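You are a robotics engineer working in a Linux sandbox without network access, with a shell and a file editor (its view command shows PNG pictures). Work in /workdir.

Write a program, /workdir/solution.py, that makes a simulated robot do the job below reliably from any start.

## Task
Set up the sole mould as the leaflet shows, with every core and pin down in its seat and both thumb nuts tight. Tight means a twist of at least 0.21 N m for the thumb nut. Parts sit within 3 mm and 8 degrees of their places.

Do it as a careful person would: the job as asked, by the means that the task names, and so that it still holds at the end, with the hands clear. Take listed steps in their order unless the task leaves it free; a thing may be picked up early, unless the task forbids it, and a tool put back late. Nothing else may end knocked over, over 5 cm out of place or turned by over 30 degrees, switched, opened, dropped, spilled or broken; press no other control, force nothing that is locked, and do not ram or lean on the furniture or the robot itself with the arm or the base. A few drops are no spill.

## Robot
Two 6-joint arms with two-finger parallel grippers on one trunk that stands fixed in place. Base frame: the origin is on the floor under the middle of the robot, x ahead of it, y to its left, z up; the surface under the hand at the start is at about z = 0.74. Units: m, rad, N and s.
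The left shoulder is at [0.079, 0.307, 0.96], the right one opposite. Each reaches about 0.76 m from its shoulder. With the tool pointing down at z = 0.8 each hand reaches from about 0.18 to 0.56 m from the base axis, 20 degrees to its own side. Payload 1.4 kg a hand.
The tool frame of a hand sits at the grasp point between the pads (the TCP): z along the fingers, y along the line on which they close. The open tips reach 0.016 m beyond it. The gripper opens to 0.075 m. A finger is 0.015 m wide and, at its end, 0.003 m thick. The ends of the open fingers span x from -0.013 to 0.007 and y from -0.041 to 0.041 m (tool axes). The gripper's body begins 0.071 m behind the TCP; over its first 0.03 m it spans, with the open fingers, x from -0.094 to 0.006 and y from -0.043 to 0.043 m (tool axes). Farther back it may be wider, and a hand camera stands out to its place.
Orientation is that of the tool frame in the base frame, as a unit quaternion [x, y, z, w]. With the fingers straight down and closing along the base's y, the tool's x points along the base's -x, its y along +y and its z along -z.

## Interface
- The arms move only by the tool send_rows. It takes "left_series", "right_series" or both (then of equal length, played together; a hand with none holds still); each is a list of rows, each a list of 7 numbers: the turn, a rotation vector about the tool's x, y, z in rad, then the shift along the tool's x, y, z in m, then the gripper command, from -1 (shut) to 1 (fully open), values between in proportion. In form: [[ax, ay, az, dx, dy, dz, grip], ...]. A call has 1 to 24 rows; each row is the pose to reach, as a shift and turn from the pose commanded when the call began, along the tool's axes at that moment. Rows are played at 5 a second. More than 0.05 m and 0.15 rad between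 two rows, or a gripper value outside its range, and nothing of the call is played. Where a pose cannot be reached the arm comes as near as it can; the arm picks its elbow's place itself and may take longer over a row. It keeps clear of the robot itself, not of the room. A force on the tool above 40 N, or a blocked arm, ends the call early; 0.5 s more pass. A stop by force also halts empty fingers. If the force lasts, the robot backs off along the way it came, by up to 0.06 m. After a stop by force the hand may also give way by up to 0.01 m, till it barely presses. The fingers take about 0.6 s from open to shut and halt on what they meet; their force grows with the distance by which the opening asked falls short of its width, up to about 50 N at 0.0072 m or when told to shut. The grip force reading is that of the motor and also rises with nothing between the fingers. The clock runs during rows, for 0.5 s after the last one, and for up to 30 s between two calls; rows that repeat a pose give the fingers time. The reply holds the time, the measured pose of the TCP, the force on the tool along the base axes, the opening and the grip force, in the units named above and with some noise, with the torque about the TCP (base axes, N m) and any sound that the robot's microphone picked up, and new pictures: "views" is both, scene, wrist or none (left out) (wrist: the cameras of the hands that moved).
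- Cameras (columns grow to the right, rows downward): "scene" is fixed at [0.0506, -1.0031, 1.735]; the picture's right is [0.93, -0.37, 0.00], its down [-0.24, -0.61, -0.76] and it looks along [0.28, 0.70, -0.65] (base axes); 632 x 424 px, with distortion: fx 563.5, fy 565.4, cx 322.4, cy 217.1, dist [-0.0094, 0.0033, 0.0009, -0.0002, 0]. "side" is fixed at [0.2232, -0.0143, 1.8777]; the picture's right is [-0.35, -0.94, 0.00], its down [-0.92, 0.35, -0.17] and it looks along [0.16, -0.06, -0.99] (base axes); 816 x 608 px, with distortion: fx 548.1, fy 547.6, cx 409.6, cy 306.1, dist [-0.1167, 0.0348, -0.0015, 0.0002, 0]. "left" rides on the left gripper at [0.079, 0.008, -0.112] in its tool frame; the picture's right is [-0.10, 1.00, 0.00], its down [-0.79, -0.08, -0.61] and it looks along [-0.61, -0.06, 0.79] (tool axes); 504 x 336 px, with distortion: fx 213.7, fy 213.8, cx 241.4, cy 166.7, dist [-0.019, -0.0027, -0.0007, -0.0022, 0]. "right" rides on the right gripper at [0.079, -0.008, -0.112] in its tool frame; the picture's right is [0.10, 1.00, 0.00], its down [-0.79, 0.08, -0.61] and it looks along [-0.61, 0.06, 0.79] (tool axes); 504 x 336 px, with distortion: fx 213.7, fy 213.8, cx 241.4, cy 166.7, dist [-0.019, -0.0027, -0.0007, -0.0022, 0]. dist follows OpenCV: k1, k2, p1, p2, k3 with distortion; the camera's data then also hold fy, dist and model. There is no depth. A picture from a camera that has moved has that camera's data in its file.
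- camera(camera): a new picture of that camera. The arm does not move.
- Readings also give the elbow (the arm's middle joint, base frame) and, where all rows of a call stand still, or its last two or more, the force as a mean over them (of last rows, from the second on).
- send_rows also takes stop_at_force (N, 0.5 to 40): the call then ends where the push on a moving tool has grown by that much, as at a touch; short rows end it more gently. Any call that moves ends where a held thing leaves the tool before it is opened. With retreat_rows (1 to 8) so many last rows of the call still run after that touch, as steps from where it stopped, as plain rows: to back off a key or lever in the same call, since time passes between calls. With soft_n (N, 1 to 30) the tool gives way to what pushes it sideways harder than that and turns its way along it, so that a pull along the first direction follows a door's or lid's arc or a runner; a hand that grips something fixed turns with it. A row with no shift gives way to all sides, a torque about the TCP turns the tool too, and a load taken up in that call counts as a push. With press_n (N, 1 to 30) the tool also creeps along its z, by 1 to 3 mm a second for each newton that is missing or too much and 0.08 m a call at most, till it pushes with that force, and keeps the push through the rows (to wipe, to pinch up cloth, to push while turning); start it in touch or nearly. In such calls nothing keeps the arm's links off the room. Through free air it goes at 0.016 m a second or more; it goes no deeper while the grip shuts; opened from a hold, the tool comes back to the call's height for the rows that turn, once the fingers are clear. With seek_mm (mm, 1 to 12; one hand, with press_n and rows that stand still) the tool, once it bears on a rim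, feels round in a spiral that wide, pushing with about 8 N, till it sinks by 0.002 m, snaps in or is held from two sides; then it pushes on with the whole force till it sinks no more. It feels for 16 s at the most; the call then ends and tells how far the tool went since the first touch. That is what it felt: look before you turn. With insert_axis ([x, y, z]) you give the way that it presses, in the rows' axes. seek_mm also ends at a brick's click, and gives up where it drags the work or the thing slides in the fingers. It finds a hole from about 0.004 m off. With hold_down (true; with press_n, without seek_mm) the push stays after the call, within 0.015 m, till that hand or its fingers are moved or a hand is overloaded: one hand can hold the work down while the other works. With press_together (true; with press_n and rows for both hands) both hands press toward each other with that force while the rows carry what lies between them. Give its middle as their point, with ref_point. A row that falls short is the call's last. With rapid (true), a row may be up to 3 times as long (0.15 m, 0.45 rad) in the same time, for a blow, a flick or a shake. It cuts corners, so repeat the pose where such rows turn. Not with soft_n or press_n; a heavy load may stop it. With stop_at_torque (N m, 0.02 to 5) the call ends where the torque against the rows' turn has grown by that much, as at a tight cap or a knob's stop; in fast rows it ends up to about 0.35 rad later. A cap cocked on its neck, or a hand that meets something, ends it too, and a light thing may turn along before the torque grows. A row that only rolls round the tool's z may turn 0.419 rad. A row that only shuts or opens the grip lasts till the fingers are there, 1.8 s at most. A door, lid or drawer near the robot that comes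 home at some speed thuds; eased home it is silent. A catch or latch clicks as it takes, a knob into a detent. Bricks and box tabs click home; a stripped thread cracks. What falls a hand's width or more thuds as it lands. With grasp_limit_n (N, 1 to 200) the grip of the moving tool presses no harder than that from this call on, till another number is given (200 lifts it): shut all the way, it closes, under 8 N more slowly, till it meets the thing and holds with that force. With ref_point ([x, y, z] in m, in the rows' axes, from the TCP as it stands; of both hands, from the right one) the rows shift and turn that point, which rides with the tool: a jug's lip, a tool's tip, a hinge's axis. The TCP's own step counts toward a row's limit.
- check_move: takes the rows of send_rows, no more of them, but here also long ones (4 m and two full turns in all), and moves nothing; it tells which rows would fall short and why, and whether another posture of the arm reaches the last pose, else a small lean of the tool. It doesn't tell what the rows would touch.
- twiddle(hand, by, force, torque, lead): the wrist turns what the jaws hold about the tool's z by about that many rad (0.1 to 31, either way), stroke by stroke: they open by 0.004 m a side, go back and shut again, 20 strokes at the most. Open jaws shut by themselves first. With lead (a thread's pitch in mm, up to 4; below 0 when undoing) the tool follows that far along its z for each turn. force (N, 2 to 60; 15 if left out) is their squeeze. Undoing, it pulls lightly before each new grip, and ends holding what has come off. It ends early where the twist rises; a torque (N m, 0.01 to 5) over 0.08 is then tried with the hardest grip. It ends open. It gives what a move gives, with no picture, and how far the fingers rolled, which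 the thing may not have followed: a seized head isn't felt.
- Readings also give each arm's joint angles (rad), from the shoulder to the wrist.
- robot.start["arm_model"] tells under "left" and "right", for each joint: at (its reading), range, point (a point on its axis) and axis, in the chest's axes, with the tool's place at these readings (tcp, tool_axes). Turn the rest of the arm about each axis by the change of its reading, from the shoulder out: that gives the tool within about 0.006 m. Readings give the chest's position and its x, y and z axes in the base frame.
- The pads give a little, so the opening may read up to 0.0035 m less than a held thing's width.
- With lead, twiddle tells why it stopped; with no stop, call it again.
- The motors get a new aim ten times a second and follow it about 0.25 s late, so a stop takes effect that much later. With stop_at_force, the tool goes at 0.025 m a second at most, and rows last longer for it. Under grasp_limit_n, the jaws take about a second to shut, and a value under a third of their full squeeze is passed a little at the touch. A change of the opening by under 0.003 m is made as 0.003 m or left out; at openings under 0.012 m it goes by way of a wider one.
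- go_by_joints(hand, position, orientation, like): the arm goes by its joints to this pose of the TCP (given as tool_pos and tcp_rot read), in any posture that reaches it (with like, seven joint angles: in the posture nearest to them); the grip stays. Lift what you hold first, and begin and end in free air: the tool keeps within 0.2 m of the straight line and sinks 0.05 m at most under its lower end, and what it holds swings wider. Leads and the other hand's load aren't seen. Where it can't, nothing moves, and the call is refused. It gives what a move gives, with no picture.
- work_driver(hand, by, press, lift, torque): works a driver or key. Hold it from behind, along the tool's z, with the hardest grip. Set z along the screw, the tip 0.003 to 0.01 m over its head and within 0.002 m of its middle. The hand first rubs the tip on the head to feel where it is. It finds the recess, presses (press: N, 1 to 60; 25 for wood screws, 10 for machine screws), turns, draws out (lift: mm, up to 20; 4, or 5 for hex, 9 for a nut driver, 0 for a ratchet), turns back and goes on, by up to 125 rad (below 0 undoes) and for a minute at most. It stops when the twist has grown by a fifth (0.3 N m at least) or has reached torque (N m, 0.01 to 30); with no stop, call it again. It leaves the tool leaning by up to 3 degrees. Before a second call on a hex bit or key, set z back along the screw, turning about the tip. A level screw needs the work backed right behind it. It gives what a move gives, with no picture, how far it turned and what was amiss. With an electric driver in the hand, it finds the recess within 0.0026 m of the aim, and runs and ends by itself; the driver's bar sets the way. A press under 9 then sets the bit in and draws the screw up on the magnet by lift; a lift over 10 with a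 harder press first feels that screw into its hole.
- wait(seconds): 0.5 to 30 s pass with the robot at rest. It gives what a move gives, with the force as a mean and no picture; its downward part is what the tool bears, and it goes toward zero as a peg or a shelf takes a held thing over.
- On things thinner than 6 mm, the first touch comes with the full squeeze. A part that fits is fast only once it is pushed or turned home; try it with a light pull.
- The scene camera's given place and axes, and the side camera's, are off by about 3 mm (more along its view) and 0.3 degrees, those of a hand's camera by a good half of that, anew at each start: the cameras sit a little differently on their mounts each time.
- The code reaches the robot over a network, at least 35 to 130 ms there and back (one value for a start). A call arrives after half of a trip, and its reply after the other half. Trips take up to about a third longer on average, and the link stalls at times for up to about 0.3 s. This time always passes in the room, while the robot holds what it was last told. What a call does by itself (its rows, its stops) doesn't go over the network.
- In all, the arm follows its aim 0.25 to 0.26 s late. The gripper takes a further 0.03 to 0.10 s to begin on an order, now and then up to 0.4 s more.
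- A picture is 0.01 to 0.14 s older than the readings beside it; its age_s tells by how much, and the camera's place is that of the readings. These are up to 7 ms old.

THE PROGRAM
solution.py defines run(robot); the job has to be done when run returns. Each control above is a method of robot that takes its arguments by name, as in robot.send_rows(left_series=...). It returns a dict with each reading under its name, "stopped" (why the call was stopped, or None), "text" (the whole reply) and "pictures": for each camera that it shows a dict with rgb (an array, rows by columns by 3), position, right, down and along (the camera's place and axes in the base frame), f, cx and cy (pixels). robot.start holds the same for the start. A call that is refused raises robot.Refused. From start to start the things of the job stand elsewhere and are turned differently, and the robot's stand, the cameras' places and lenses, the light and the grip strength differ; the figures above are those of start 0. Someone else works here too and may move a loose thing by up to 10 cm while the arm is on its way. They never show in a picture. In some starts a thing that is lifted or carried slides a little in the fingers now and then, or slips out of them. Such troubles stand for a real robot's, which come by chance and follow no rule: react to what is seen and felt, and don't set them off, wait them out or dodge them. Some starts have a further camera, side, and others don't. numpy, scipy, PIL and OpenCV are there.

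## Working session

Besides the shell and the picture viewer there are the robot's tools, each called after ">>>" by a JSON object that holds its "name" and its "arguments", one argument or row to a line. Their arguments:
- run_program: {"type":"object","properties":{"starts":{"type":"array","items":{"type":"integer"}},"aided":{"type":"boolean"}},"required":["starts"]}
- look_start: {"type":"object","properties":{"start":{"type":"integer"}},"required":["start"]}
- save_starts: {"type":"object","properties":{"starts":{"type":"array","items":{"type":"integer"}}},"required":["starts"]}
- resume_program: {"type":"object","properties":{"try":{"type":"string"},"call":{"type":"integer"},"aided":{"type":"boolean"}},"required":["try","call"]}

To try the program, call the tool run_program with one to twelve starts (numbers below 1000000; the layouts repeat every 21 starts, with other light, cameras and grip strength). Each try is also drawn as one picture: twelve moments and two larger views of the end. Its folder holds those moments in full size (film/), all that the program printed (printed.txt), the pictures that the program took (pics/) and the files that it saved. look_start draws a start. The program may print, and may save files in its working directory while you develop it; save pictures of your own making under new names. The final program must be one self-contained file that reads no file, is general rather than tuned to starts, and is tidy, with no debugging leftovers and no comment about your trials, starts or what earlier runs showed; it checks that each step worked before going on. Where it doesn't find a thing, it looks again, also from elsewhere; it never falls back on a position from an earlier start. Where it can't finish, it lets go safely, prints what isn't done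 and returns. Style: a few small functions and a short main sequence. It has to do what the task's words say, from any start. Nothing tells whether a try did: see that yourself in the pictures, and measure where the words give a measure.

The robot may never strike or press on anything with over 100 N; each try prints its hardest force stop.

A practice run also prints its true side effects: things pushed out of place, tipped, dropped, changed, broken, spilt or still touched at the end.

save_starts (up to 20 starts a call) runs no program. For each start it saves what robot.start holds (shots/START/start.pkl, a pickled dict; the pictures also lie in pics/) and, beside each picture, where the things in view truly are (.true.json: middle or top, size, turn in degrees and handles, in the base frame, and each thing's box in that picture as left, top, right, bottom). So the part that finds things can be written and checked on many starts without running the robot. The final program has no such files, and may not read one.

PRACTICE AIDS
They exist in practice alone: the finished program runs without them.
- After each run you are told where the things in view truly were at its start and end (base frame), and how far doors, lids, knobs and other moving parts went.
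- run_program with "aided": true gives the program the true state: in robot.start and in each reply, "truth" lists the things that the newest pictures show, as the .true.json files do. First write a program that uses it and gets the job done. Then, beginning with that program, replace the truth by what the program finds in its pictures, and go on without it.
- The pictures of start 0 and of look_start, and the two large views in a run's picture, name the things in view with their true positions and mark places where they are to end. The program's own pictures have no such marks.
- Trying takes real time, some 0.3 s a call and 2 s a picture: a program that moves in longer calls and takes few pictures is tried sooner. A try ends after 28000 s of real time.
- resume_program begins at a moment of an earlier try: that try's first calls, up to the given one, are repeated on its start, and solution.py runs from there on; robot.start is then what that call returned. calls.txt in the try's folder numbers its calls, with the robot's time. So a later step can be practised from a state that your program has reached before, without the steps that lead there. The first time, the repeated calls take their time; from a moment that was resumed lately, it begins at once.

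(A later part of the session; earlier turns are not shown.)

```bash
cd /workdir && cat src/job.py
```

```text
# ---------------------------------------------------------------- finding things

FAINT = 20  # the least evidence for a fallen part, in pixels of outline


def rise(arm, height=CARRY):
    if arm.place[2] < height - 0.015:
        arm.glide(pose(UP * (height - arm.place[2])) @ arm.T)


def park(arm):
    home = inverse(arm.hand, pose([0.3, 0.42 * SIDE[arm.hand], TABLE + 0.19], tool_turn(0, 0)))
    if np.abs(arm.q - home).max() > 0.1:
        rise(arm)
        arm.swing(home)


def travel(world, arm, q):
    """Takes an arm to a posture above the things, with the other arm out of its way."""
    for other in world.arms:
        if other is not arm:
            park(other)
    rise(arm)
    arm.swing(q)


def hover_over(world, arm, tool, height=CARRY):
    travel(world, arm, arm.solve_near(pose(UP * (height - tool[2, 3])) @ tool))


def views_of(world, point, distance, bearings):
    """Takes the nearer hand's camera round a point, and gives the views that it gets to."""
    arm, views = nearer_arm(world, point), []
    postures = [viewpoint(arm, np.r_[point[:2], TABLE + 0.02], distance, bearing) for bearing in bearings]
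    arm.jaws = WIDEST
    for q in dict.fromkeys(tuple(q) for q in postures if q is not None):
        travel(world, arm, np.array(q))
        views.append(world.look(arm)[0])
    return views


def survey(world, point, things, bearing=None):
    """Looks over the table round a point, for those things whose place isn't known."""
    for view, thing in product(views_of(world, point, 0.28, [bearing]), things):
        if thing.local is None:
            world.seek(nearer_arm(world, point), view, thing)


def orient(view, part):
    """Notes which way the number on an upright stamp points, where a picture shows it. Gives the change."""
    turn = number_turn(view, part.T) if part.kind is STAMP and part.T[2, 2] > 0.99 else 0
    part.local = part.local @ flat(yaw=turn)
    return abs(turn)


def examine(world, part, point, spots):
    """Looks at a point from three sides, for a part that has fallen round there or into one of the spots.
    Gives the likeliest way that it lies, if any, and the evidence for it: none unless the views agree."""
    kind, layers, heights = part.kind, [*part.kind.layers, *part.kind.marks], world.heights()
    views = views_of(world, point, 0.17 + kind.rim[:, 1].max(), (-95, 0, 95))
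    options, found = [(replace(spot), kind.match) for spot in spots], [(0, 0, None)]
    for T in [T for view in views for T in world.detect(view, part, 0.003, 0.4)[:8]]:
        options.append((replace(part, local=T), kind.match))
        leaning = triangulate(views, layers, T)
        if len(views) > 1 and is_propped(heights, apply(leaning, kind.middle)):
            options.append((replace(part, local=leaning), kind.match + 0.12))
    for spot, enough in options if views else []:
        spread, floor = PLANAR * [0.003, 0.003, 0.05], (world.floor(spot.place) - 0.001) * kind.round
        fits = [match(view, layers, spot.T, spread, floor, world.outlines(view)) for view in views]
        scores = np.array([score - enough - np.sum((T[:3, 3] - spot.place) ** 2) / 0.012 ** 2 for score, _, T in fits])
        evidence = (scores + 0.1) * [length for _, length, _ in fits] / max(part.losses_at(spot.place), 1)
        note("option", thing=part.name, T=spot.T, spot=spot.parent and spot.parent.name, scores=scores, lengths=np.array([f[1] for f in fits]) / 1000, free=enough - kind.match)  # dev
        agreed = np.median(scores) > -0.08 and evidence.sum() > FAINT
        found.append((evidence.sum() * agreed, evidence.max(), spot))
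    evidence, _, spot = max(found, key=lambda find: find[:2])
    for view in views if spot else []:
        orient(view, spot)
    return spot, evidence


def hints(world, thing):
    """Places to look for a thing: where it was, where the fixed cameras suggest, and all over the table."""
    yield from thing.trail[:1] + thing.trail[1:][-2:]
    for name in sorted(set(world.robot.start["pictures"]) - set(SIDE), reverse=True):
        for arm in world.arms:
            park(arm)
        view = View(world.robot.camera(camera=name)["pictures"][name])
        yield from (T[:3, 3] for T in world.detect(view, thing, 0.005, np.inf)[:1])
    yield from np.array(list(product([0.62, 0.4], [0.28, 0, -0.36])))


def nearer_arm(world, place):
    return min(world.arms, key=lambda arm: np.linalg.norm(arm.base[:2] - place[:2]))


def locate(world, thing):
    """Finds a thing that stands on the table."""
    for bearing in (None, -60, 60):
        for point in hints(world, thing):
            survey(world, point, [thing], bearing)
            if thing.known:
                return
    raise Missing("it is nowhere to be seen")


def locate_fallen(world, part, spots):
    """Finds a part that may have fallen, maybe into one of the spots. A glimpse of it is followed up from close by.
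    A faint find, or one far from where the part was, counts only if no better one turns up."""
    best, most = None, 0
    for point in hints(world, part):
        for _ in range(3):
            spot, evidence = examine(world, part, point, spots)
            if not spot:
                break
            off, point = np.linalg.norm(spot.place[:2] - point[:2]), spot.place
            evidence /= max(1, min(np.linalg.norm(point - lost) for lost in part.trail) / 0.25)
            if evidence > most or (evidence and np.linalg.norm(point - best.place) < 0.04):
                best, most = spot, max(evidence, most)
            if off < (0.05 if evidence else 0.02):
                break
        if most > 1.7 * FAINT:
            break
    if not best:
        raise Missing("it is nowhere to be seen")
    world.put(part, best.T)
    part.parent, part.local = best.parent, best.local
    note("found", thing=part.name, T=best.T, spot=best.parent and best.parent.name, most=most)  # dev


def calibrate(world, arm):
    """Looks at the plate from several sides, to learn the errors of an arm."""
    side, count = SIDE[arm.hand], 0
    stations = [(-10, 3, 15, -20, 0), (-6, 3, 10, 75, -15), (-2, 2, 9, -20, 35), (-8, 5, 10, -120, -10)]  # cm, degrees
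    for x, y, z, heading, lean in stations:
        place = world.plate.place + np.array([x, y * side, z]) / 100 + UP * PLATE_TOP
        travel(world, arm, arm.solve_near(pose(place, tool_turn(heading * side * DEG, lean * DEG))))
        count += world.plate in world.look(arm)[1]
    if count < 2:
        raise Trouble(f"the {arm.hand} hand doesn't see the plate")


def get_bearings(world):
    for arm in world.arms:
        arm.anchor()
    locate(world, world.plate)
    for arm in world.arms[::-1]:
        calibrate(world, arm)
        survey(world, np.array([0.55, 0.33 * SIDE[arm.hand]]), world.things)
    for thing in world.things:
        if thing.local is None:
            with suppress(Missing):  # it is sought again when its turn comes
                locate(world, thing)


# ---------------------------------------------------------------- taking and setting down

def best_step(J, error):
    """The joint steps that leave the least error, given how unsure a step of each joint is."""
    options = []
    for chosen in filter(any, product((0, 1), repeat=6)):
        A = J * chosen
        dq = np.linalg.solve(A.T @ A + np.eye(6) / 0.1 ** 2, A.T @ error)
        options.append((np.sum((error - A @ dq) ** 2) + np.sum((A * KICK_SCATTER) ** 2) / 2, dq))
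    return min(options, key=lambda option: option[0])[1]


def trim(arm, measure, weights, tries=12):
    """Nudges an arm until the weighted error that measure gives is within one, or at least not far from that."""
    extra = np.zeros((2, 6))
    for left in range(tries, -1, -1):
        point, error = measure()
        note("trim", error=error, weighted=weights @ error)  # dev
        if np.abs(weights @ error).max() < max(1, 3 - left / 2):
            return
        if np.abs(extra).max() > 0.04:
            break
        dq = best_step(weights @ jacobian(arm.hand, arm.q, point), weights @ error)
        dq = np.clip(dq, np.minimum(Q_MIN - arm.q, 0), np.maximum(Q_MAX - arm.q, 0))
        before, way = arm.q, (np.int32(dq > 0), np.arange(6))
        if np.abs(dq).max() > 0.03:
            dq *= min(1, 0.15 / np.abs(dq).max())
            arm.follow([before + dq * share for share in eased(0)])
        else:
            arm.nudge(dq, extra[way] * (dq != 0))
            note("nudge", dq=dq, got=arm.q - before, extra=extra[way] * (dq != 0), hand=arm.hand, q=before, held=arm.held and arm.held.name)  # dev
            extra[way] += np.clip((dq - (arm.q - before)) / KICK_GAIN / 2, -0.01, 0.01) * (dq != 0)
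    arm.anchor()
    arm.jams.append(arm.T)
    raise Trouble("the hand can't be lined up")


def confirm(world, arm, part):
    """Makes sure with a hand's camera that a part still lies where it did, and gives the view.
    One that has been lost and found again at the same place is only hard to see from here."""
    carrier, (view, seen) = part.carrier, world.look(arm)
    mistaken = not carrier.handled and world.twin_odds(view, carrier) > 1.05
    if mistaken or not (carrier in seen or carrier.losses_at(carrier.place)):
        carrier.lose()
        raise Trouble("it is not where it was")
    return view


def squared(grasp, frame):
    """The pose of a part in the tool, once the jaws have centred the frame of its grip and set it square."""
    now = grasp @ frame
    return twist(np.r_[0, -now[1, 3], 0, np.cross(now[:3, 1], [0, 1, 0])], now[:3, 3]) @ grasp


def take(world, part, carry):
    """Grips a part and lifts it."""
    arm = carry.arm
    arm.jaws = carry.opening
    hover_over(world, arm, part.T @ carry.hold)
    for height in (0.028, 0):
        if orient(confirm(world, arm, part), part) > 10 * DEG:
            raise Trouble("it has turned")
        tool = part.T @ carry.hold
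        arm.glide(pose(UP * height) @ tool)

    def measure():
        confirm(world, arm, part)
        if np.linalg.norm(difference(part.T @ carry.hold, tool)[:3]) > 0.01:
            arm.jams.append(arm.T)
            raise Trouble("it has moved")
        return arm.place, difference(part.T @ carry.hold, arm.T)

    axes = np.array([np.cross(tool[:3, 1], UP), tool[:3, 1], UP])
    trim(arm, measure, np.kron(np.eye(2), axes) / np.array([[0.0025, 0.0025, 0.002, 0.025, 0.03, 0.04]]).T, 10)
    arm.set_jaws(0)
    part.handled = True
    if abs(arm.opening - carry.grip[3]) > 0.005:
        part.lose()
        arm.set_jaws(carry.opening)
        raise Trouble("the jaws didn't close on it")
    world.look(arm)
    arm.held, arm.origin = part, replace(part)
    arm.grasp = squared(inv(arm.T) @ part.T, grip_frame(part.kind, carry.grip))
    if part.parent is world.rack:
        world.put(world.rack, world.rack.T, 0.003)
    part.trail, part.parent, part.local = (part.place,), arm, arm.grasp
    note("took", thing=part.name, local=part.local)  # dev
    arm.glide(pose(UP * 0.025) @ arm.T, 0.004)
    check_hold(world, arm)
    rise(arm, CARRY + 0.01)


def check_hold(world, arm, slides=()):
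    """Looks at the things round a hand, and at how its part sits in the fingers. Tells whether it sits as it did."""
    part = arm.held
    view, _ = world.look(arm)
    before = arm.T @ arm.grasp
    T, share = settle(view, part.kind, before, world.floor(part.place), slides)
    slid = bool(slides) and before[2, 3] - T[2, 3] > 0.002
    note("inhand", thing=part.name, share=share, by=difference(T, before))  # dev
    if share > 0.35 and (slid or not part.kind.round):
        part.local = inv(arm.T) @ T
        if slid:
            arm.grasp = part.local
            note("slid", thing=part.name, near=0, far=share, by=difference(T, before))  # dev
    return share > 0.5 and not slid


def bring(world, arm, goal):
    """Carries the held part to above its goal, keeping it on this side of the plate's far edge."""
    part, plate = arm.held, world.plate.T
    rise(arm, CARRY + 0.01)
    beyond = apply(inv(plate) @ part.T, part.kind.rim)[:, 1].max() - 0.125
    if beyond > 0:
        arm.glide(pose(-plate[:3, 1] * beyond) @ arm.T, 0.02)
    hover_over(world, arm, goal.T @ inv(part.local), CARRY + 0.01)


def let_go(arm):
    arm.held = None
    arm.set_jaws(arm.opening + 0.012)
    rise(arm)


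def lay_down(world, arm, goal):
    """Sets the held part on the table. Unless it stands upright, it may roll and has to be found again."""
    part = arm.held
    check_hold(world, arm, SLIDES)
    arm.glide(pose(UP * 0.012) @ goal.T @ inv(part.local))
    arm.glide(pose(UP * -0.003) @ goal.T @ inv(part.local), 0.004)
    world.put(part, twist(PLANAR @ PLANAR.T @ difference(part.T, goal.T), goal.place) @ goal.T)
    let_go(arm)
    if goal.T[2, 2] < 0.999:
        part.lose()


# ---------------------------------------------------------------- seating a part

SLIDES = (-0.003, -0.006, -0.009)


def lead_error(part, seat, height=0.0):
    """The leading point of a held part, and how it has to move to stand so high over its seat."""
    lead = pose(part.kind.lead)
    now = part.T @ lead
    return now[:3, 3], difference(pose(UP * height) @ seat.T @ lead, now)


def gap(T, seat):
    """How far a part at a pose stands above its seat, where it does most."""
    return (apply(T, seat.kind.rim) - apply(seat.T, seat.kind.rim))[:, 2].max()


def is_askew(part, seat):
    return part.kind is STAMP and abs(difference(part.T, seat.T)[5]) > 5.5 * DEG


def sits_in(world, view, seat):
    """Tells whether a picture shows a part down in a seat."""
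    T, share = settle(view, seat.kind, seat.T, world.floor(seat.place) + 0.002, (0.004, 0.008, 0.012))
    note("sits", thing=seat.name, share=share, gap=gap(T, seat))  # dev
    return share > 0.42 and gap(T, seat) < 0.0025


def enter(world, arm, seat):
    """Lines the held part up over its seat and lowers it by the shoulder alone, so that no other joint can jump."""
    part, depth = arm.held, seat.kind.depth
    arc = jacobian(arm.hand, arm.solve(seat.T @ inv(part.local)), apply(seat.T, part.kind.lead + UP * depth))[:3, 1]
    shear = np.eye(6)
    shear[:2, 2] = -arc[:2] / arc[2]

    def measure():
        check_hold(world, arm)
        point, error = lead_error(part, seat, depth)
        return point, error + np.r_[arc / arc[2] * HOVER, 0, 0, 0]

    arm.glide(pose(arc / arc[2] * HOVER + UP * depth) @ seat.T @ inv(part.local))
    yaw = 0.1 if part.kind.round else 0.008 if depth > 0.02 else 0.02
    trim(arm, measure, shear / np.array([[0.0006, 0.0006, 0.0035, 0.025, 0.025, yaw]]).T, 15)
    fall = lead_error(part, seat, depth - 0.007)[1][2]
    arm.follow([arm.q + np.eye(6)[1] * fall / arc[2] * share for share in eased(2)], 0.5)


def press_home(world, arm, seat):
    """Works the held part down into its seat. Tells whether it got there."""
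    part = arm.held
    note("lowered", thing=part.name, error=lead_error(part, seat)[1])  # dev
    for push in (2, 5, 8):
        arm.wiggle(pose(UP * lead_error(part, seat)[1][2]) @ arm.T, push)
        check_hold(world, arm)
        error = lead_error(part, seat)[1]
        note("pushed", thing=part.name, error=error, gap=gap(part.T, seat))  # dev
        if gap(part.T, seat) < 0.0025 and np.linalg.norm(error[:2]) < 0.003:
            return True
        if gap(part.T, seat) > seat.kind.depth - 0.002:
            break
    return False


def insert(world, arm, seat):
    """Puts the held part down in its seat and lets go.
    The camera can hardly tell how far off the part is, so each try takes it to be a little farther or nearer."""
    part = arm.held
    for farther in (-0.7, -2, 0.7, 2, -3.2) if part.kind.round else (0, 1.2, 0, 2.4, -1.2):
        if not check_hold(world, arm, SLIDES) and part.kind.mass > 0.25:
            raise Trouble("it has shifted in the fingers")
        to_camera = unit((inv(part.local) @ arm.mount)[:2, 3])
        aim = replace(seat, local=seat.local @ flat(*to_camera * farther / 1000))
        enter(world, arm, aim)
        if press_home(world, arm, aim):
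            part.parent, part.local = seat.parent, seat.local
            let_go(arm)
            view, _ = world.look(arm)
            orient(view, part)
            if not sits_in(world, view, seat):
                part.lose()
                raise Trouble("it doesn't sit in its seat")
            return
        arm.glide(pose(UP * 0.03) @ arm.T, 0.006)
    raise Trouble("it doesn't go into its seat")


def deliver(world, arm, goal):
    bring(world, arm, goal)
    (lay_down if goal.parent is None else insert)(world, arm, goal)


def flat_hand(world, arm, part, length, leans, tip):
    """Finds how to lay a hand on its side, with the lower fingertip at a place by a part, and to draw it back.
    Gives the pose of the tool on the part and the way that it points; both are None where the arm falls short."""
    heights, body, ways = world.heights([part]), part.body, [(np.inf, None, None)]
    for lean, side, turn in product(leans, (1, -1), (0, 15 * DEG)):
        heading = heading_to(arm, part.place) - side * turn
        R, away = tool_turn(heading, lean) @ rot(UP * side * np.pi / 2), rot(UP * heading)[:, 0]
        ahead, height = tip(((body - body.mean(0)) @ away).max())
        lower = np.array([PAD[0], (arm.jaws / 2 + 0.002) * np.sign(-R[2, 1]), 0.015])
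        tool = pose(np.r_[body.mean(0)[:2], height] + away * ahead - R @ lower, R)
        short = np.linalg.norm(arm.model(arm.solve_near(tool))[0][:3, 3] - tool[:3, 3])
        path = [pose(UP * 0.002 - away * length * share) @ tool for share in (0, 0.5, 1)]
        if short < 0.005 and all(is_clear(T, heights, arm.jaws) for T in path):
            ways.append((lean + 100 * short - 0.1 * side * SIDE[arm.hand], inv(part.T) @ tool, away))
    return min(ways, key=lambda way: way[0])[1:]


def drag(world, part):
    """Draws a part that no grip reaches nearer: hooked by its far edge, or else pinched by its near rim.
    Tells whether it could."""
    arm, top = nearer_arm(world, part.place), part.body[:, 2].max()
    arm.jaws, length = 0, np.linalg.norm((part.place - arm.base)[:2]) - (0.48 if stance_of(part.T) else 0.6)
    leans = np.arange(50, 71, 4) * DEG
    hold, away = flat_hand(world, arm, part, length, leans, lambda radius: (radius + 0.009, top - 0.004))
    pinch = hold is None and part.kind is NUT and stance_of(part.T) != 1
    if pinch:
        arm.jaws, length = 0.022, 0.05
        hold, away = flat_hand(world, arm, part, length, [66 * DEG], lambda radius: (0.006 - radius, TABLE))
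    if hold is None or length < 0.03:
        return False
    note("drag", lean=np.arccos(-hold[2, 2]) / DEG, pinch=pinch)  # dev

    def move(back, up, push=0.0):
        arm.glide(pose(UP * up - away * back) @ part.T @ hold, 0.008, push)

    hover_over(world, arm, part.T @ hold)
    confirm(world, arm, part)
    move(0.012 * pinch, 0.025)
    world.look(arm)
    move(0.012 * pinch, 0.01)
    move(0.012 * pinch, -0.002, 1.5)
    if pinch:
        move(0, -0.002, 1)
        arm.set_jaws(0, 8)
        move(length, 0.002)
        arm.set_jaws(0.022)
        move(length + 0.015, 0.002)
    else:
        move(length, -0.002, 1.5 + 15 * part.kind.mass)
    part.carrier.lose(-away * length)
    return True


def shove(world, part):
    """Pushes a part that is hemmed in toward open ground, with the fingers shut. Tells whether it could."""
    heights, body, middle = world.heights([part]), np.vstack([part.body, part.place]), apply(part.T, part.kind.middle)
    arm, ways = nearer_arm(world, middle), []
    for way, heading, lean in product(TURNS, TURNS[::2], LEANS[[0, 7, -1]]):
        along, R = rot(UP * way)[:, 0], tool_turn(heading, lean)
        tool = pose(middle + along * (((body - middle) @ along).min() - 0.01) - UP * 0.002 - R[:, 2] * 0.015, R)
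        steps = np.linspace(0 * along, 0.035 * along, 6)
        blocked = np.mean(height_at(heights, body + steps[:, None]) > body[:, 2] + 0.002)
        cost = 30 * blocked + 0.3 * along[0] + max(strain(arm, pose(step) @ tool, heights, 0) for step in steps)
        ways.append((cost, inv(part.T) @ tool, steps[-1]))
    cost, hold, shift = min(ways, key=lambda way: way[0])
    if cost == np.inf or part.parent:
        return False
    note("shove", shift=shift, cost=cost, tool=part.T @ hold)  # dev
    arm.jaws = 0
    hover_over(world, arm, part.T @ hold)
    for step in (UP * 0.025, 0 * UP, shift):
        world.look(arm)
        arm.glide(pose(step) @ part.T @ hold, 0.006)
    part.lose(shift)
    return True


# ---------------------------------------------------------------- turning the nuts

PITCH = 0.00125
SWEEP = 92 * DEG
NUT_JAWS = 0.043
NUT_DOWN = PLATE_TOP + RING_TOP
TWIST, TIGHT = 0.55, 0.35   # N m: what the wrist tries, and what the nut has to withstand of it


def withstands_twist(arm):
    """Twists the nut between the jaws in small steps, and tells whether it no longer gives."""
    twists = []
    for _ in range(6):
        before = arm.q[5]
        arm.send([arm.rest(arm.q) + np.eye(6)[5] * (BAND + TWIST / STIFFNESS)] * 3)
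        note("twist", turned=arm.q[5] - before, lag=arm.aim - arm.q)  # dev
        twists.append(TWIST - (arm.q[5] - before) * STIFFNESS[5])
        if twists[-1] < TIGHT / 2:
            return False
    return np.mean(twists[1:]) > TIGHT


def tighten(world, nut):
    """Spins a nut down its stud, stroke by stroke with a light grip, and then twists it tight."""
    arm, miss = nearer_arm(world, nut.place), np.zeros(3)
    outward, down = heading_to(arm, nut.place), replace(nut, local=flat(*nut.local[:2, 3], NUT_DOWN))

    def tool(turn, shift=0):
        return pose(down.place - UP * 0.001 + shift) @ hold_pose(NUT, (0, 0, outward + turn), 13 * DEG)

    def stroke(end, shift=0, push=0.0):
        start = np.angle(complex(arm.T[1, 1], -arm.T[0, 1]) * np.exp(-1j * outward))
        shares = eased(abs(end - start) / 0.26)
        arm.follow([arm.solve_near(tool(start + (end - start) * share, shift * share)) for share in shares], push)

    def measure():
        world.look(arm)
        return arm.place, difference(tool(back), arm.T)

    arm.jaws = NUT_JAWS
    hover_over(world, arm, tool(0))
    for height in (0.03, 0):
        world.look(arm)
        arm.glide(tool(0, UP * height))
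    for back in SWEEP - np.tile([0, 20], 10) * DEG:  # at some angles the jaws get no purchase on the knurl
        stroke(back, miss)
        miss = np.clip(miss + 0.7 * (tool(back) - arm.T)[:3, 3], -0.004, 0.004)
        trim(arm, measure, np.diag(1 / np.array([0.003, 0.003, 0.0025, 0.04, 0.04, 0.3])), 7)
        arm.set_jaws(0)
        if arm.opening < 0.02:
            nut.lose()
            let_go(arm)
            raise Trouble("it has come off its stud")
        tight = withstands_twist(arm)
        if not tight:
            arm.set_jaws(0, 12)
            stroke(-SWEEP, push=1)
        note("stroke", torque=(arm.aim - arm.q - BAND)[5] * STIFFNESS[5], opening=arm.opening)  # dev
        arm.set_jaws(NUT_JAWS)
        nut.local = flat(*nut.local[:2, 3], max(nut.local[2, 3] - PITCH * (back + SWEEP) / (2 * np.pi), NUT_DOWN))
        if tight:
            break
    rise(arm)
    if not (tight and sits_in(world, world.look(arm)[0], down)):
        raise Trouble("it doesn't get tight")


# ---------------------------------------------------------------- the job

def advance(world, parts, seat):
    """Takes one of several like parts a step toward a seat."""
    for arm in world.arms:
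        rise(arm)
        if arm.held:
            return deliver(world, arm, arm.origin)
    for part in parts:
        if part.handled and part.local is None:
            return locate_fallen(world, part, [spot for spot in (part.hole, seat) if spot and spot.known])
        if not part.known:
            return locate(world, part.carrier)
    parts = sorted(parts, key=lambda part: (not part.handled, part.place[0]))
    for part in parts:
        carry = plan_carry(world, part, seat, stance_of(part.T))
        if carry.arm:
            note("plan", thing=part.name, hand=carry.arm.hand, grip=carry.grip, hold=carry.hold, cost=carry.cost, final=carry.goal.parent is world.plate)  # dev
            take(world, part, carry)
            return deliver(world, carry.arm, carry.goal)
    if not any(move(world, part) for move in (drag, shove) for part in parts):
        parts[0].carrier.lose()
        raise Trouble("no grip reaches it")


def fill(world, seat):
    """Brings a part to a seat, and begins anew where a step goes amiss."""
    parts = [part for part in world.parts if part.kind is seat.kind and part.parent is not world.plate]
    why = "it can't be brought within reach"
    for _ in range(24):
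        seated = [part for part in parts if part.parent is world.plate]
        try:
            if seated and not is_askew(seated[0], seat):
                return tighten(world, seated[0]) if seat.kind is NUT else None
            advance(world, seated or parts, seat)
        except (Trouble, world.robot.Refused) as trouble:
            note("trouble", thing=seat.name, text=str(trouble))  # dev
            print(f"Trouble with the {seat.name}: {trouble}.")
            why = trouble
            if isinstance(trouble, Missing):
                break
    raise Trouble(why)


def clear_away(world):
    """Puts back what a hand still holds and takes both hands out of the way."""
    for arm in world.arms:
        with suppress(Trouble, world.robot.Refused):
            if arm.held:
                deliver(world, arm, arm.origin)
        with suppress(Trouble, world.robot.Refused):
            if arm.held:
                spot = flat(*clear_spot(world, world.heights()), TABLE, yaw_of(arm.held.T))
                deliver(world, arm, replace(arm.held, parent=None, local=spot))
        with suppress(Trouble, world.robot.Refused):
            park(arm)


def run(robot):
    robot = logged(robot)  # dev
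    world = World(robot)
    to_do = list(world.seats)
    try:
        get_bearings(world)
        while to_do:
            fill(world, to_do[0])
            to_do.pop(0)
        print("The mould is set up.")
    except (Trouble, robot.Refused) as trouble:
        print(f"Stopped at the {to_do[0].name}: {trouble}. Not done: {', '.join(seat.name for seat in to_do)}.")
    clear_away(world)
```

```bash
cd /workdir && cat src/world.py
```

```text
# ---------------------------------------------------------------- what lies where

FLOORS = TABLE + np.array([0, RACK.layers[0].top, PLATE_TOP])
STAND = np.float32(np.where(GRID[..., 0] < 0.175, 0.838, TABLE))  # heights of the bare table and the robot's stand
TURNS = np.arange(0, 360, 15) * DEG
PLANAR = np.eye(6)[:, [0, 1, 5]]
SCATTER = np.diag(np.repeat([0.0006, 0.002], 3) ** 2)
ARM_DOUBT = np.r_[7, 10, 10, [30] * 3, [12] * 12, 7, 7, 2, 6, 6, [0.7] * 3, [2] * 3, [1] * 6, [0.6] * 3, [2] * 3] / 1000


@dataclass(eq=False)
class Thing:
    """A part or its seat, placed relative to a parent: the plate, the rack, an arm, or None for the table."""
    name: str
    kind: Kind
    parent: object = None
    local: np.ndarray = None
    hole: object = None         # its seat in the rack
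    slots: np.ndarray = None    # its unknowns in the filter
    handled: bool = False       # it has been touched, so it may have fallen
    trail: tuple = ()           # where it has been lost since it was last picked up, the latest place first

    @property
    def known(self):
        return self.local is not None and getattr(self.parent, "known", True)

    @property
    def carrier(self):
        return self.parent or self

    @property
    def T(self):
        return self.local if self.parent is None else self.parent.T @ self.local

    @property
    def place(self):
        return self.T[:3, 3]

    @property
    def body(self):
        """Points on both rims of its main layer."""
        layer = self.kind.layers[0]
        return apply(self.T, np.vstack([lifted(layer.outlines[0], z) for z in (layer.bottom, layer.top)]))

    def lose(self, shift=0):
        self.trail, self.parent, self.local = (self.place + shift, *self.trail), None, None

    def losses_at(self, place):
        return sum(np.linalg.norm(place - lost) < 0.01 for lost in self.trail)


def list_seats(plate, rack):
    """The seats on the plate, in the leaflet's order."""
    def seat(name, kind, x, y, sunk, racked=None):
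        hole = racked and Thing(name, kind, rack, flat(*np.divide(racked, 1000), 0.006))
        return Thing(name, kind, plate, flat(x / 1000, y / 1000, PLATE_TOP - sunk), hole)

    def handed(kind, side):
        return kind if side > 0 else kind.mirrored()

    sides = (("left", -1), ("right", 1))
    return [
        *(seat(f"{name} heel core", HEEL, s * SOLE_X, -53.7, HEEL.depth) for name, s in sides),
        *(seat(f"{name} toe core", handed(TOE, s), s * SOLE_X, 53, TOE.depth) for name, s in sides),
        *(seat(f"{name} size stamp", STAMP, s * SOLE_X, -18.2, STAMP.depth, (20 * s, -62)) for name, s in sides),
        *(seat(f"{which} strap pin of the {name} sole", PIN, s * SOLE_X + 20 * k, 7.8, PIN.depth, (20 * k, 2 + 20 * s))
          for (name, s), (which, k) in product(sides, sides)),
        seat("sprue bush", BUSH, 0, -24.1, BUSH.depth, (0, 64)),
        *(seat(f"{name} ring", handed(RING, s), s * SOLE_X, 0, 0) for name, s in sides),
        *(seat(f"{name} thumb nut", NUT, s * SOLE_X, STUD_Y, NUT.depth - STUD_TOP) for name, s in sides)]


class World:
    """The things, and one Kalman filter over their places on the table and the errors of both arms."""

    def __init__(self, robot):
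        self.robot = robot
        self.plate, self.rack = Thing("plate", PLATE), Thing("pin rack", RACK)
        self.seats = list_seats(self.plate, self.rack)
        self.parts = [replace(seat.hole, hole=seat.hole) if seat.hole else Thing(seat.name, seat.kind)
                      for seat in self.seats]
        self.things = [self.plate, self.rack, *self.parts]
        self.arms = [Arm(self, hand, np.arange(len(ARM_DOUBT)) + k * len(ARM_DOUBT)) for k, hand in enumerate(SIDE)]
        for k, thing in enumerate(self.things):
            thing.slots = 2 * len(ARM_DOUBT) + 3 * k + np.arange(3)
        self.P = np.diag(np.r_[ARM_DOUBT, ARM_DOUBT, np.zeros(3 * len(self.things))] ** 2)

    def blur(self, slots, keep, noise):
        self.P[slots] *= keep
        self.P[:, slots] *= keep
        self.P[np.ix_(slots, slots)] += noise

    def put(self, thing, T, doubt=0.005):
        """Notes that a thing lies free, about there."""
        thing.parent, thing.local = None, T
        turn_doubt = 0 if thing.kind.round and abs(T[2, 2]) > 0.9 else doubt * 5
        self.blur(thing.slots, 0, np.diag([doubt, doubt, turn_doubt]) ** 2)

    def known(self):
        return [thing for thing in self.things if thing.known]

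    def floor(self, point):
        """The height of the plate, the rack or the table at a point."""
        for thing in (self.plate, self.rack):
            slab = thing.kind.layers[0]
            if thing.known and np.all(np.abs(apply(inv(thing.T), point)[:2]) < slab.outlines[0].max(0)):
                return TABLE + slab.top
        return TABLE

    def members(self, thing):
        return [part for part in self.parts if part.parent is thing]

    def layers(self, thing):
        """The layers of a thing and of what stands in it."""
        inner = [layer.shifted(part.local[:3, 3]) for part in self.members(thing) for layer in part.kind.layers]
        return thing.kind.layers + inner

    def edges(self, view, thing, covers):
        """The edges of a thing and of what stands in it, without those that other things may hide."""
        found = []
        for member in self.known():
            if thing in (member, member.parent):
                others = [mask for other, mask in covers.items() if other not in (member, member.parent)]
                edges = view.edges(member.kind.layers, member.T, self.floor(member.place) * (member is not thing))
                found.append(view.outside(edges, np.max([0 * view.blocked, *others], 0)))
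        return np.vstack(found)

    def covers(self, view):
        """For each thing the pixels that it covers, filled with the height up to which it may hide others."""
        return {thing: grown(view.cover(thing.kind.layers, thing.T), 2) * np.float32(thing.body[:, 2].max() + 0.0035)
                for thing in self.known()}

    def relation(self, arm, thing, scatter=1 / 16):
        """How the filter's unknowns move a thing as a hand sees it, and the spread of that motion."""
        tool, A = arm.model(arm.q, arm.play)
        H = np.zeros((6, len(self.P)))
        H[:, arm.slots], H[:, thing.slots] = -lever(thing.place - tool[:3, 3]) @ A, PLANAR
        rest = H[:, arm.slots[-6:]]
        return H, H @ self.P @ H.T + rest @ SCATTER @ rest.T * scatter

    def correct(self, dx):
        for arm in self.arms:
            arm.errors += dx[arm.slots]
        for thing in self.known():
            if thing.parent is None:
                thing.local = twist(PLANAR @ dx[thing.slots], thing.place) @ thing.local

    def learn(self, arm, thing, fit):
        """Takes in where a hand's camera has shown a thing."""
        info, dx = fit.info / 4, np.zeros(len(self.P))
        in_tool = inv(arm.T) @ twist(fit.motion, thing.place) @ thing.T
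        surprise = fit.motion @ np.linalg.solve(np.eye(6) + info @ self.relation(arm, thing)[1], info) @ fit.motion
        if surprise > 30 and thing is self.plate:
            self.blur(arm.slots[-6:], 1, SCATTER * 9)
        elif surprise > 30:
            self.put(thing, thing.T)
        note("learn", thing=thing.name, surprise=surprise, share=fit.share, length=fit.length, motion=fit.motion)  # dev
        for _ in range(2):
            H, S = self.relation(arm, thing)
            gain = self.P @ H.T @ np.linalg.solve(np.eye(6) + info @ S, info)
            step = gain @ (difference(arm.T @ in_tool, thing.T) + H @ dx) - dx
            self.correct(step)
            dx += step
        drop = gain @ H @ self.P
        self.P -= (drop + drop.T) / 2

    def sight(self, arm, view, thing, covers):
        """Looks for a thing where it should be, and learns from it. Tells whether it is there."""
        edges, S = self.edges(view, thing, covers), self.relation(arm, thing)[1]
        at, _, size = edge_pixels(view, edges)
        enough = np.clip(0.45 * size.sum(), 40, 200)
        if size @ (lookup(view.blocked, at) == 0) < enough:
            return False
        fit = fit_edges(view, edges, thing.place, 2 * np.linalg.cholesky(S))
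        if fit.share < thing.kind.match or S[3, 3] > 0.01 ** 2:
            wider = np.linalg.cholesky(self.relation(arm, thing, 16)[1])
            fit = max(fit, search_edges(view, edges, thing.place, wider), key=lambda f: f.share ** 2 * f.length)
        if fit.share < thing.kind.match or fit.length < 0.8 * enough:
            note("miss", thing=thing.name, share=fit.share, length=fit.length)  # dev
            return False
        self.learn(arm, thing, fit)
        view.T = arm.T @ arm.mount
        return True

    def seek(self, arm, view, thing):
        """Searches a whole picture for a thing that stands on the table, and notes its place if it is there."""
        before = thing.local
        for T in self.detect(view, thing, arm.tilt_doubt(), 0.45)[:5]:
            self.put(thing, T, 0.01)
            if self.twin_odds(view, thing) < 0.91 and self.sight(arm, view, thing, self.covers(view)):
                note("sought", thing=thing.name, T=thing.T)  # dev
                return
            thing.local = before

    def look(self, arm):
        """Takes a picture with a hand and learns from it. Gives the view and the things that it confirms.
        The rack slides at a touch, so it is sought at once where it is missed."""
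        view, rack = arm.picture(), self.rack
        covers, eye = self.covers(view), view.T[:3, 3]
        near = [thing for thing in self.known()
                if thing.parent is None and covers[thing].any() and np.linalg.norm(thing.place - eye) < 0.5]
        seen = [thing for thing in near if self.sight(arm, view, thing, covers)]
        if rack in near and rack not in seen and not lookup(view.blocked, view.project(rack.place)):
            self.seek(arm, view, rack)
        note("look", hand=arm.hand, tool=arm.T, cam=view.T, opening=arm.opening, seen=[t.name for t in seen], held=arm.held and arm.held.name, things={t.name: t.T for t in self.known()}, q=arm.q, aim=arm.aim)  # dev
        return view, seen

    def heights(self, without=()):
        """How high the things stand over each cell of the table, with a margin round them."""
        top = STAND
        for thing in set(self.known()) - set(without):
            for layer in thing.kind.layers:
                rims = [apply(thing.T, lifted(line, layer.top)) for line in layer.outlines]
                cells = [np.int32((rim[:, :2] - GRID[0, 0]) / CELL * 8)[:, ::-1] for rim in rims]
                top = np.maximum(top, cv2.fillPoly(0 * top, cells, float(rims[0][:, 2].max()), shift=3))
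        return grown(top, 1)

    def outlines(self, view):
        """The pixels on the outlines of the known things."""
        lines = [np.int32(view.project(apply(thing.T, lifted(line, layer.top))) * 8)
                 for thing in self.known() for layer in thing.kind.layers for line in layer.outlines]
        return cv2.polylines(0 * view.blocked, lines, True, 1, 3, shift=3)

    def detect(self, view, thing, tilt, within):
        """Searches a whole picture for a thing. Gives the poses that match it, the best first."""
        heights = self.heights([thing, *self.members(thing)])
        eye, kind, layers = view.T[:3, 3], thing.kind, self.layers(thing)
        near = np.hypot(np.linalg.norm(GRID - eye[:2], axis=2), eye[2] - TABLE) < within
        floors, enough, guesses = FLOORS[:1], kind.match + 0.16, []
        if thing.handled:
            near &= cv2.blur(np.float32(shows_table(view) | (heights > TABLE + 0.001)), (25, 25)) > 0.4
            floors, enough, guesses = FLOORS, kind.match - 0.15, fallen_poses(view, kind, heights, near)
        guesses += [(z, T) for z in floors for T in likely_poses(view, layers, z, near & is_floor(heights, z))]
        found, taken, spread = [], self.outlines(view), np.diag([0.005, 0.005, 0.002 + tilt / 5, tilt, tilt, 0.15])
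        for z, guess in guesses:
            score, length, T = match(view, layers, guess, spread, (z - 0.001) * kind.round, taken)
            T = pose(on_level(eye, T[:3, 3], guess[2, 3]), rot(UP * difference(T, guess)[5]) @ guess[:3, :3])
            if score > enough and is_floor(height_at(heights, apply(T, kind.middle)), z):
                found.append(((score - min(enough, kind.match)) * length, T))
                note("detect", thing=thing.name, T=T, score=score)  # dev
        return [T for _, T in sorted(found, key=lambda find: -find[0])]

    def twin_odds(self, view, thing):
        """How well a picture shows the other foot's toe core or the rack turned round, against the thing as noted."""
        layers, spread = self.layers(thing), np.diag([0.004, 0.004, 0.002, 0.005, 0.005, 0.15])
        twin = [layer.mirrored() for layer in layers]
        twins = [match(view, twin, thing.T @ flat(yaw=turn * DEG), spread)[0] for turn in thing.kind.twins]
        return max(twins) / max(match(view, layers, thing.T, spread)[0], 0.1) if twins else 0


def height_at(heights, points):
    return lookup(heights, ((points[..., :2] - GRID[0, 0]) / CELL)[..., ::-1], TABLE)


def is_floor(heights, z):
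    """Tells where the floor is at a level, with nothing higher than a ring on it."""
    return (heights > z - 0.001) & (heights < z + RING_TOP * (z != FLOORS[1]) + 0.0005)


def is_propped(heights, point):
    """Tells whether the middle of a leaning part can be at a point: not inside a thing, nor in mid-air."""
    return height_at(-grown(-heights, 3), point) + 0.003 < point[2] < height_at(heights, point) + 0.035


def on_level(eye, point, z):
    """Where the line of sight to a point meets a height."""
    return eye + (point - eye) * (z - eye[2]) / (point[2] - eye[2])


def fallen_poses(view, kind, heights, near):
    """The floors and poses at which a part that has fallen, and may lie any way up, shows best."""
    head, eye, found = kind.layers[0], view.T[:3, 3], []
    rests = [(z, flat(yaw=yaw) @ kind.tilted(tilt * DEG, roll * DEG)) for z in FLOORS
             for tilt in ((0, 40, 90, 180) if kind is BUSH and z > TABLE else (0, 90, 180))
             for roll in (kind.rolls if tilt == 90 else [0])
             for yaw in (TURNS[::2] if tilt % 180 or not kind.round else [0])]
    blob = Layer([head.outlines[0] * 1.15], 0, 0, head.ink if head.walls else COOL)
    for spot, (z, rest) in product(likely_poses(view, [blob], TABLE + 0.025, near, 25 if kind.round else 6), rests):
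        offset = apply(rest, kind.middle)
        centre = on_level(eye, spot[:3, 3], z + offset[2])
        if is_floor(height_at(heights, centre), z):
            T = pose(centre - offset) @ rest
            fit = search_edges(view, view.edges(kind.layers, T, z), centre, PLANAR * [0.004, 0.004, 0.12], 300)
            found.append(((fit.share - 0.4) * fit.length, z, twist(fit.motion, centre) @ T))
    return [find[1:] for find in sorted(found, key=lambda find: -find[0])[:30]]


def match(view, layers, T, spread, floor=0.0, taken=0):
    """Fits a part to a picture near a pose. Gives a score, the pixels of outline in view and the pose.
    A part scores less where much of it is out of sight or lies on outlines that are taken."""
    depth = T[2, 3] - floor
    for reaches in ((6, 4, 3), (3, 2, 2)):
        edges = view.edges(layers, T, T[2, 3] - depth)
        fit = fit_edges(view, edges, T[:3, 3], spread, reaches)
        T = twist(fit.motion, T[:3, 3]) @ T
    at, _, size = edge_pixels(view, edges)
    own = size @ (lookup(view.blocked | taken, at) == 0)
    return fit.share * min(1.0, own / (0.6 * size.sum() + 1e-9)), fit.length, T
```

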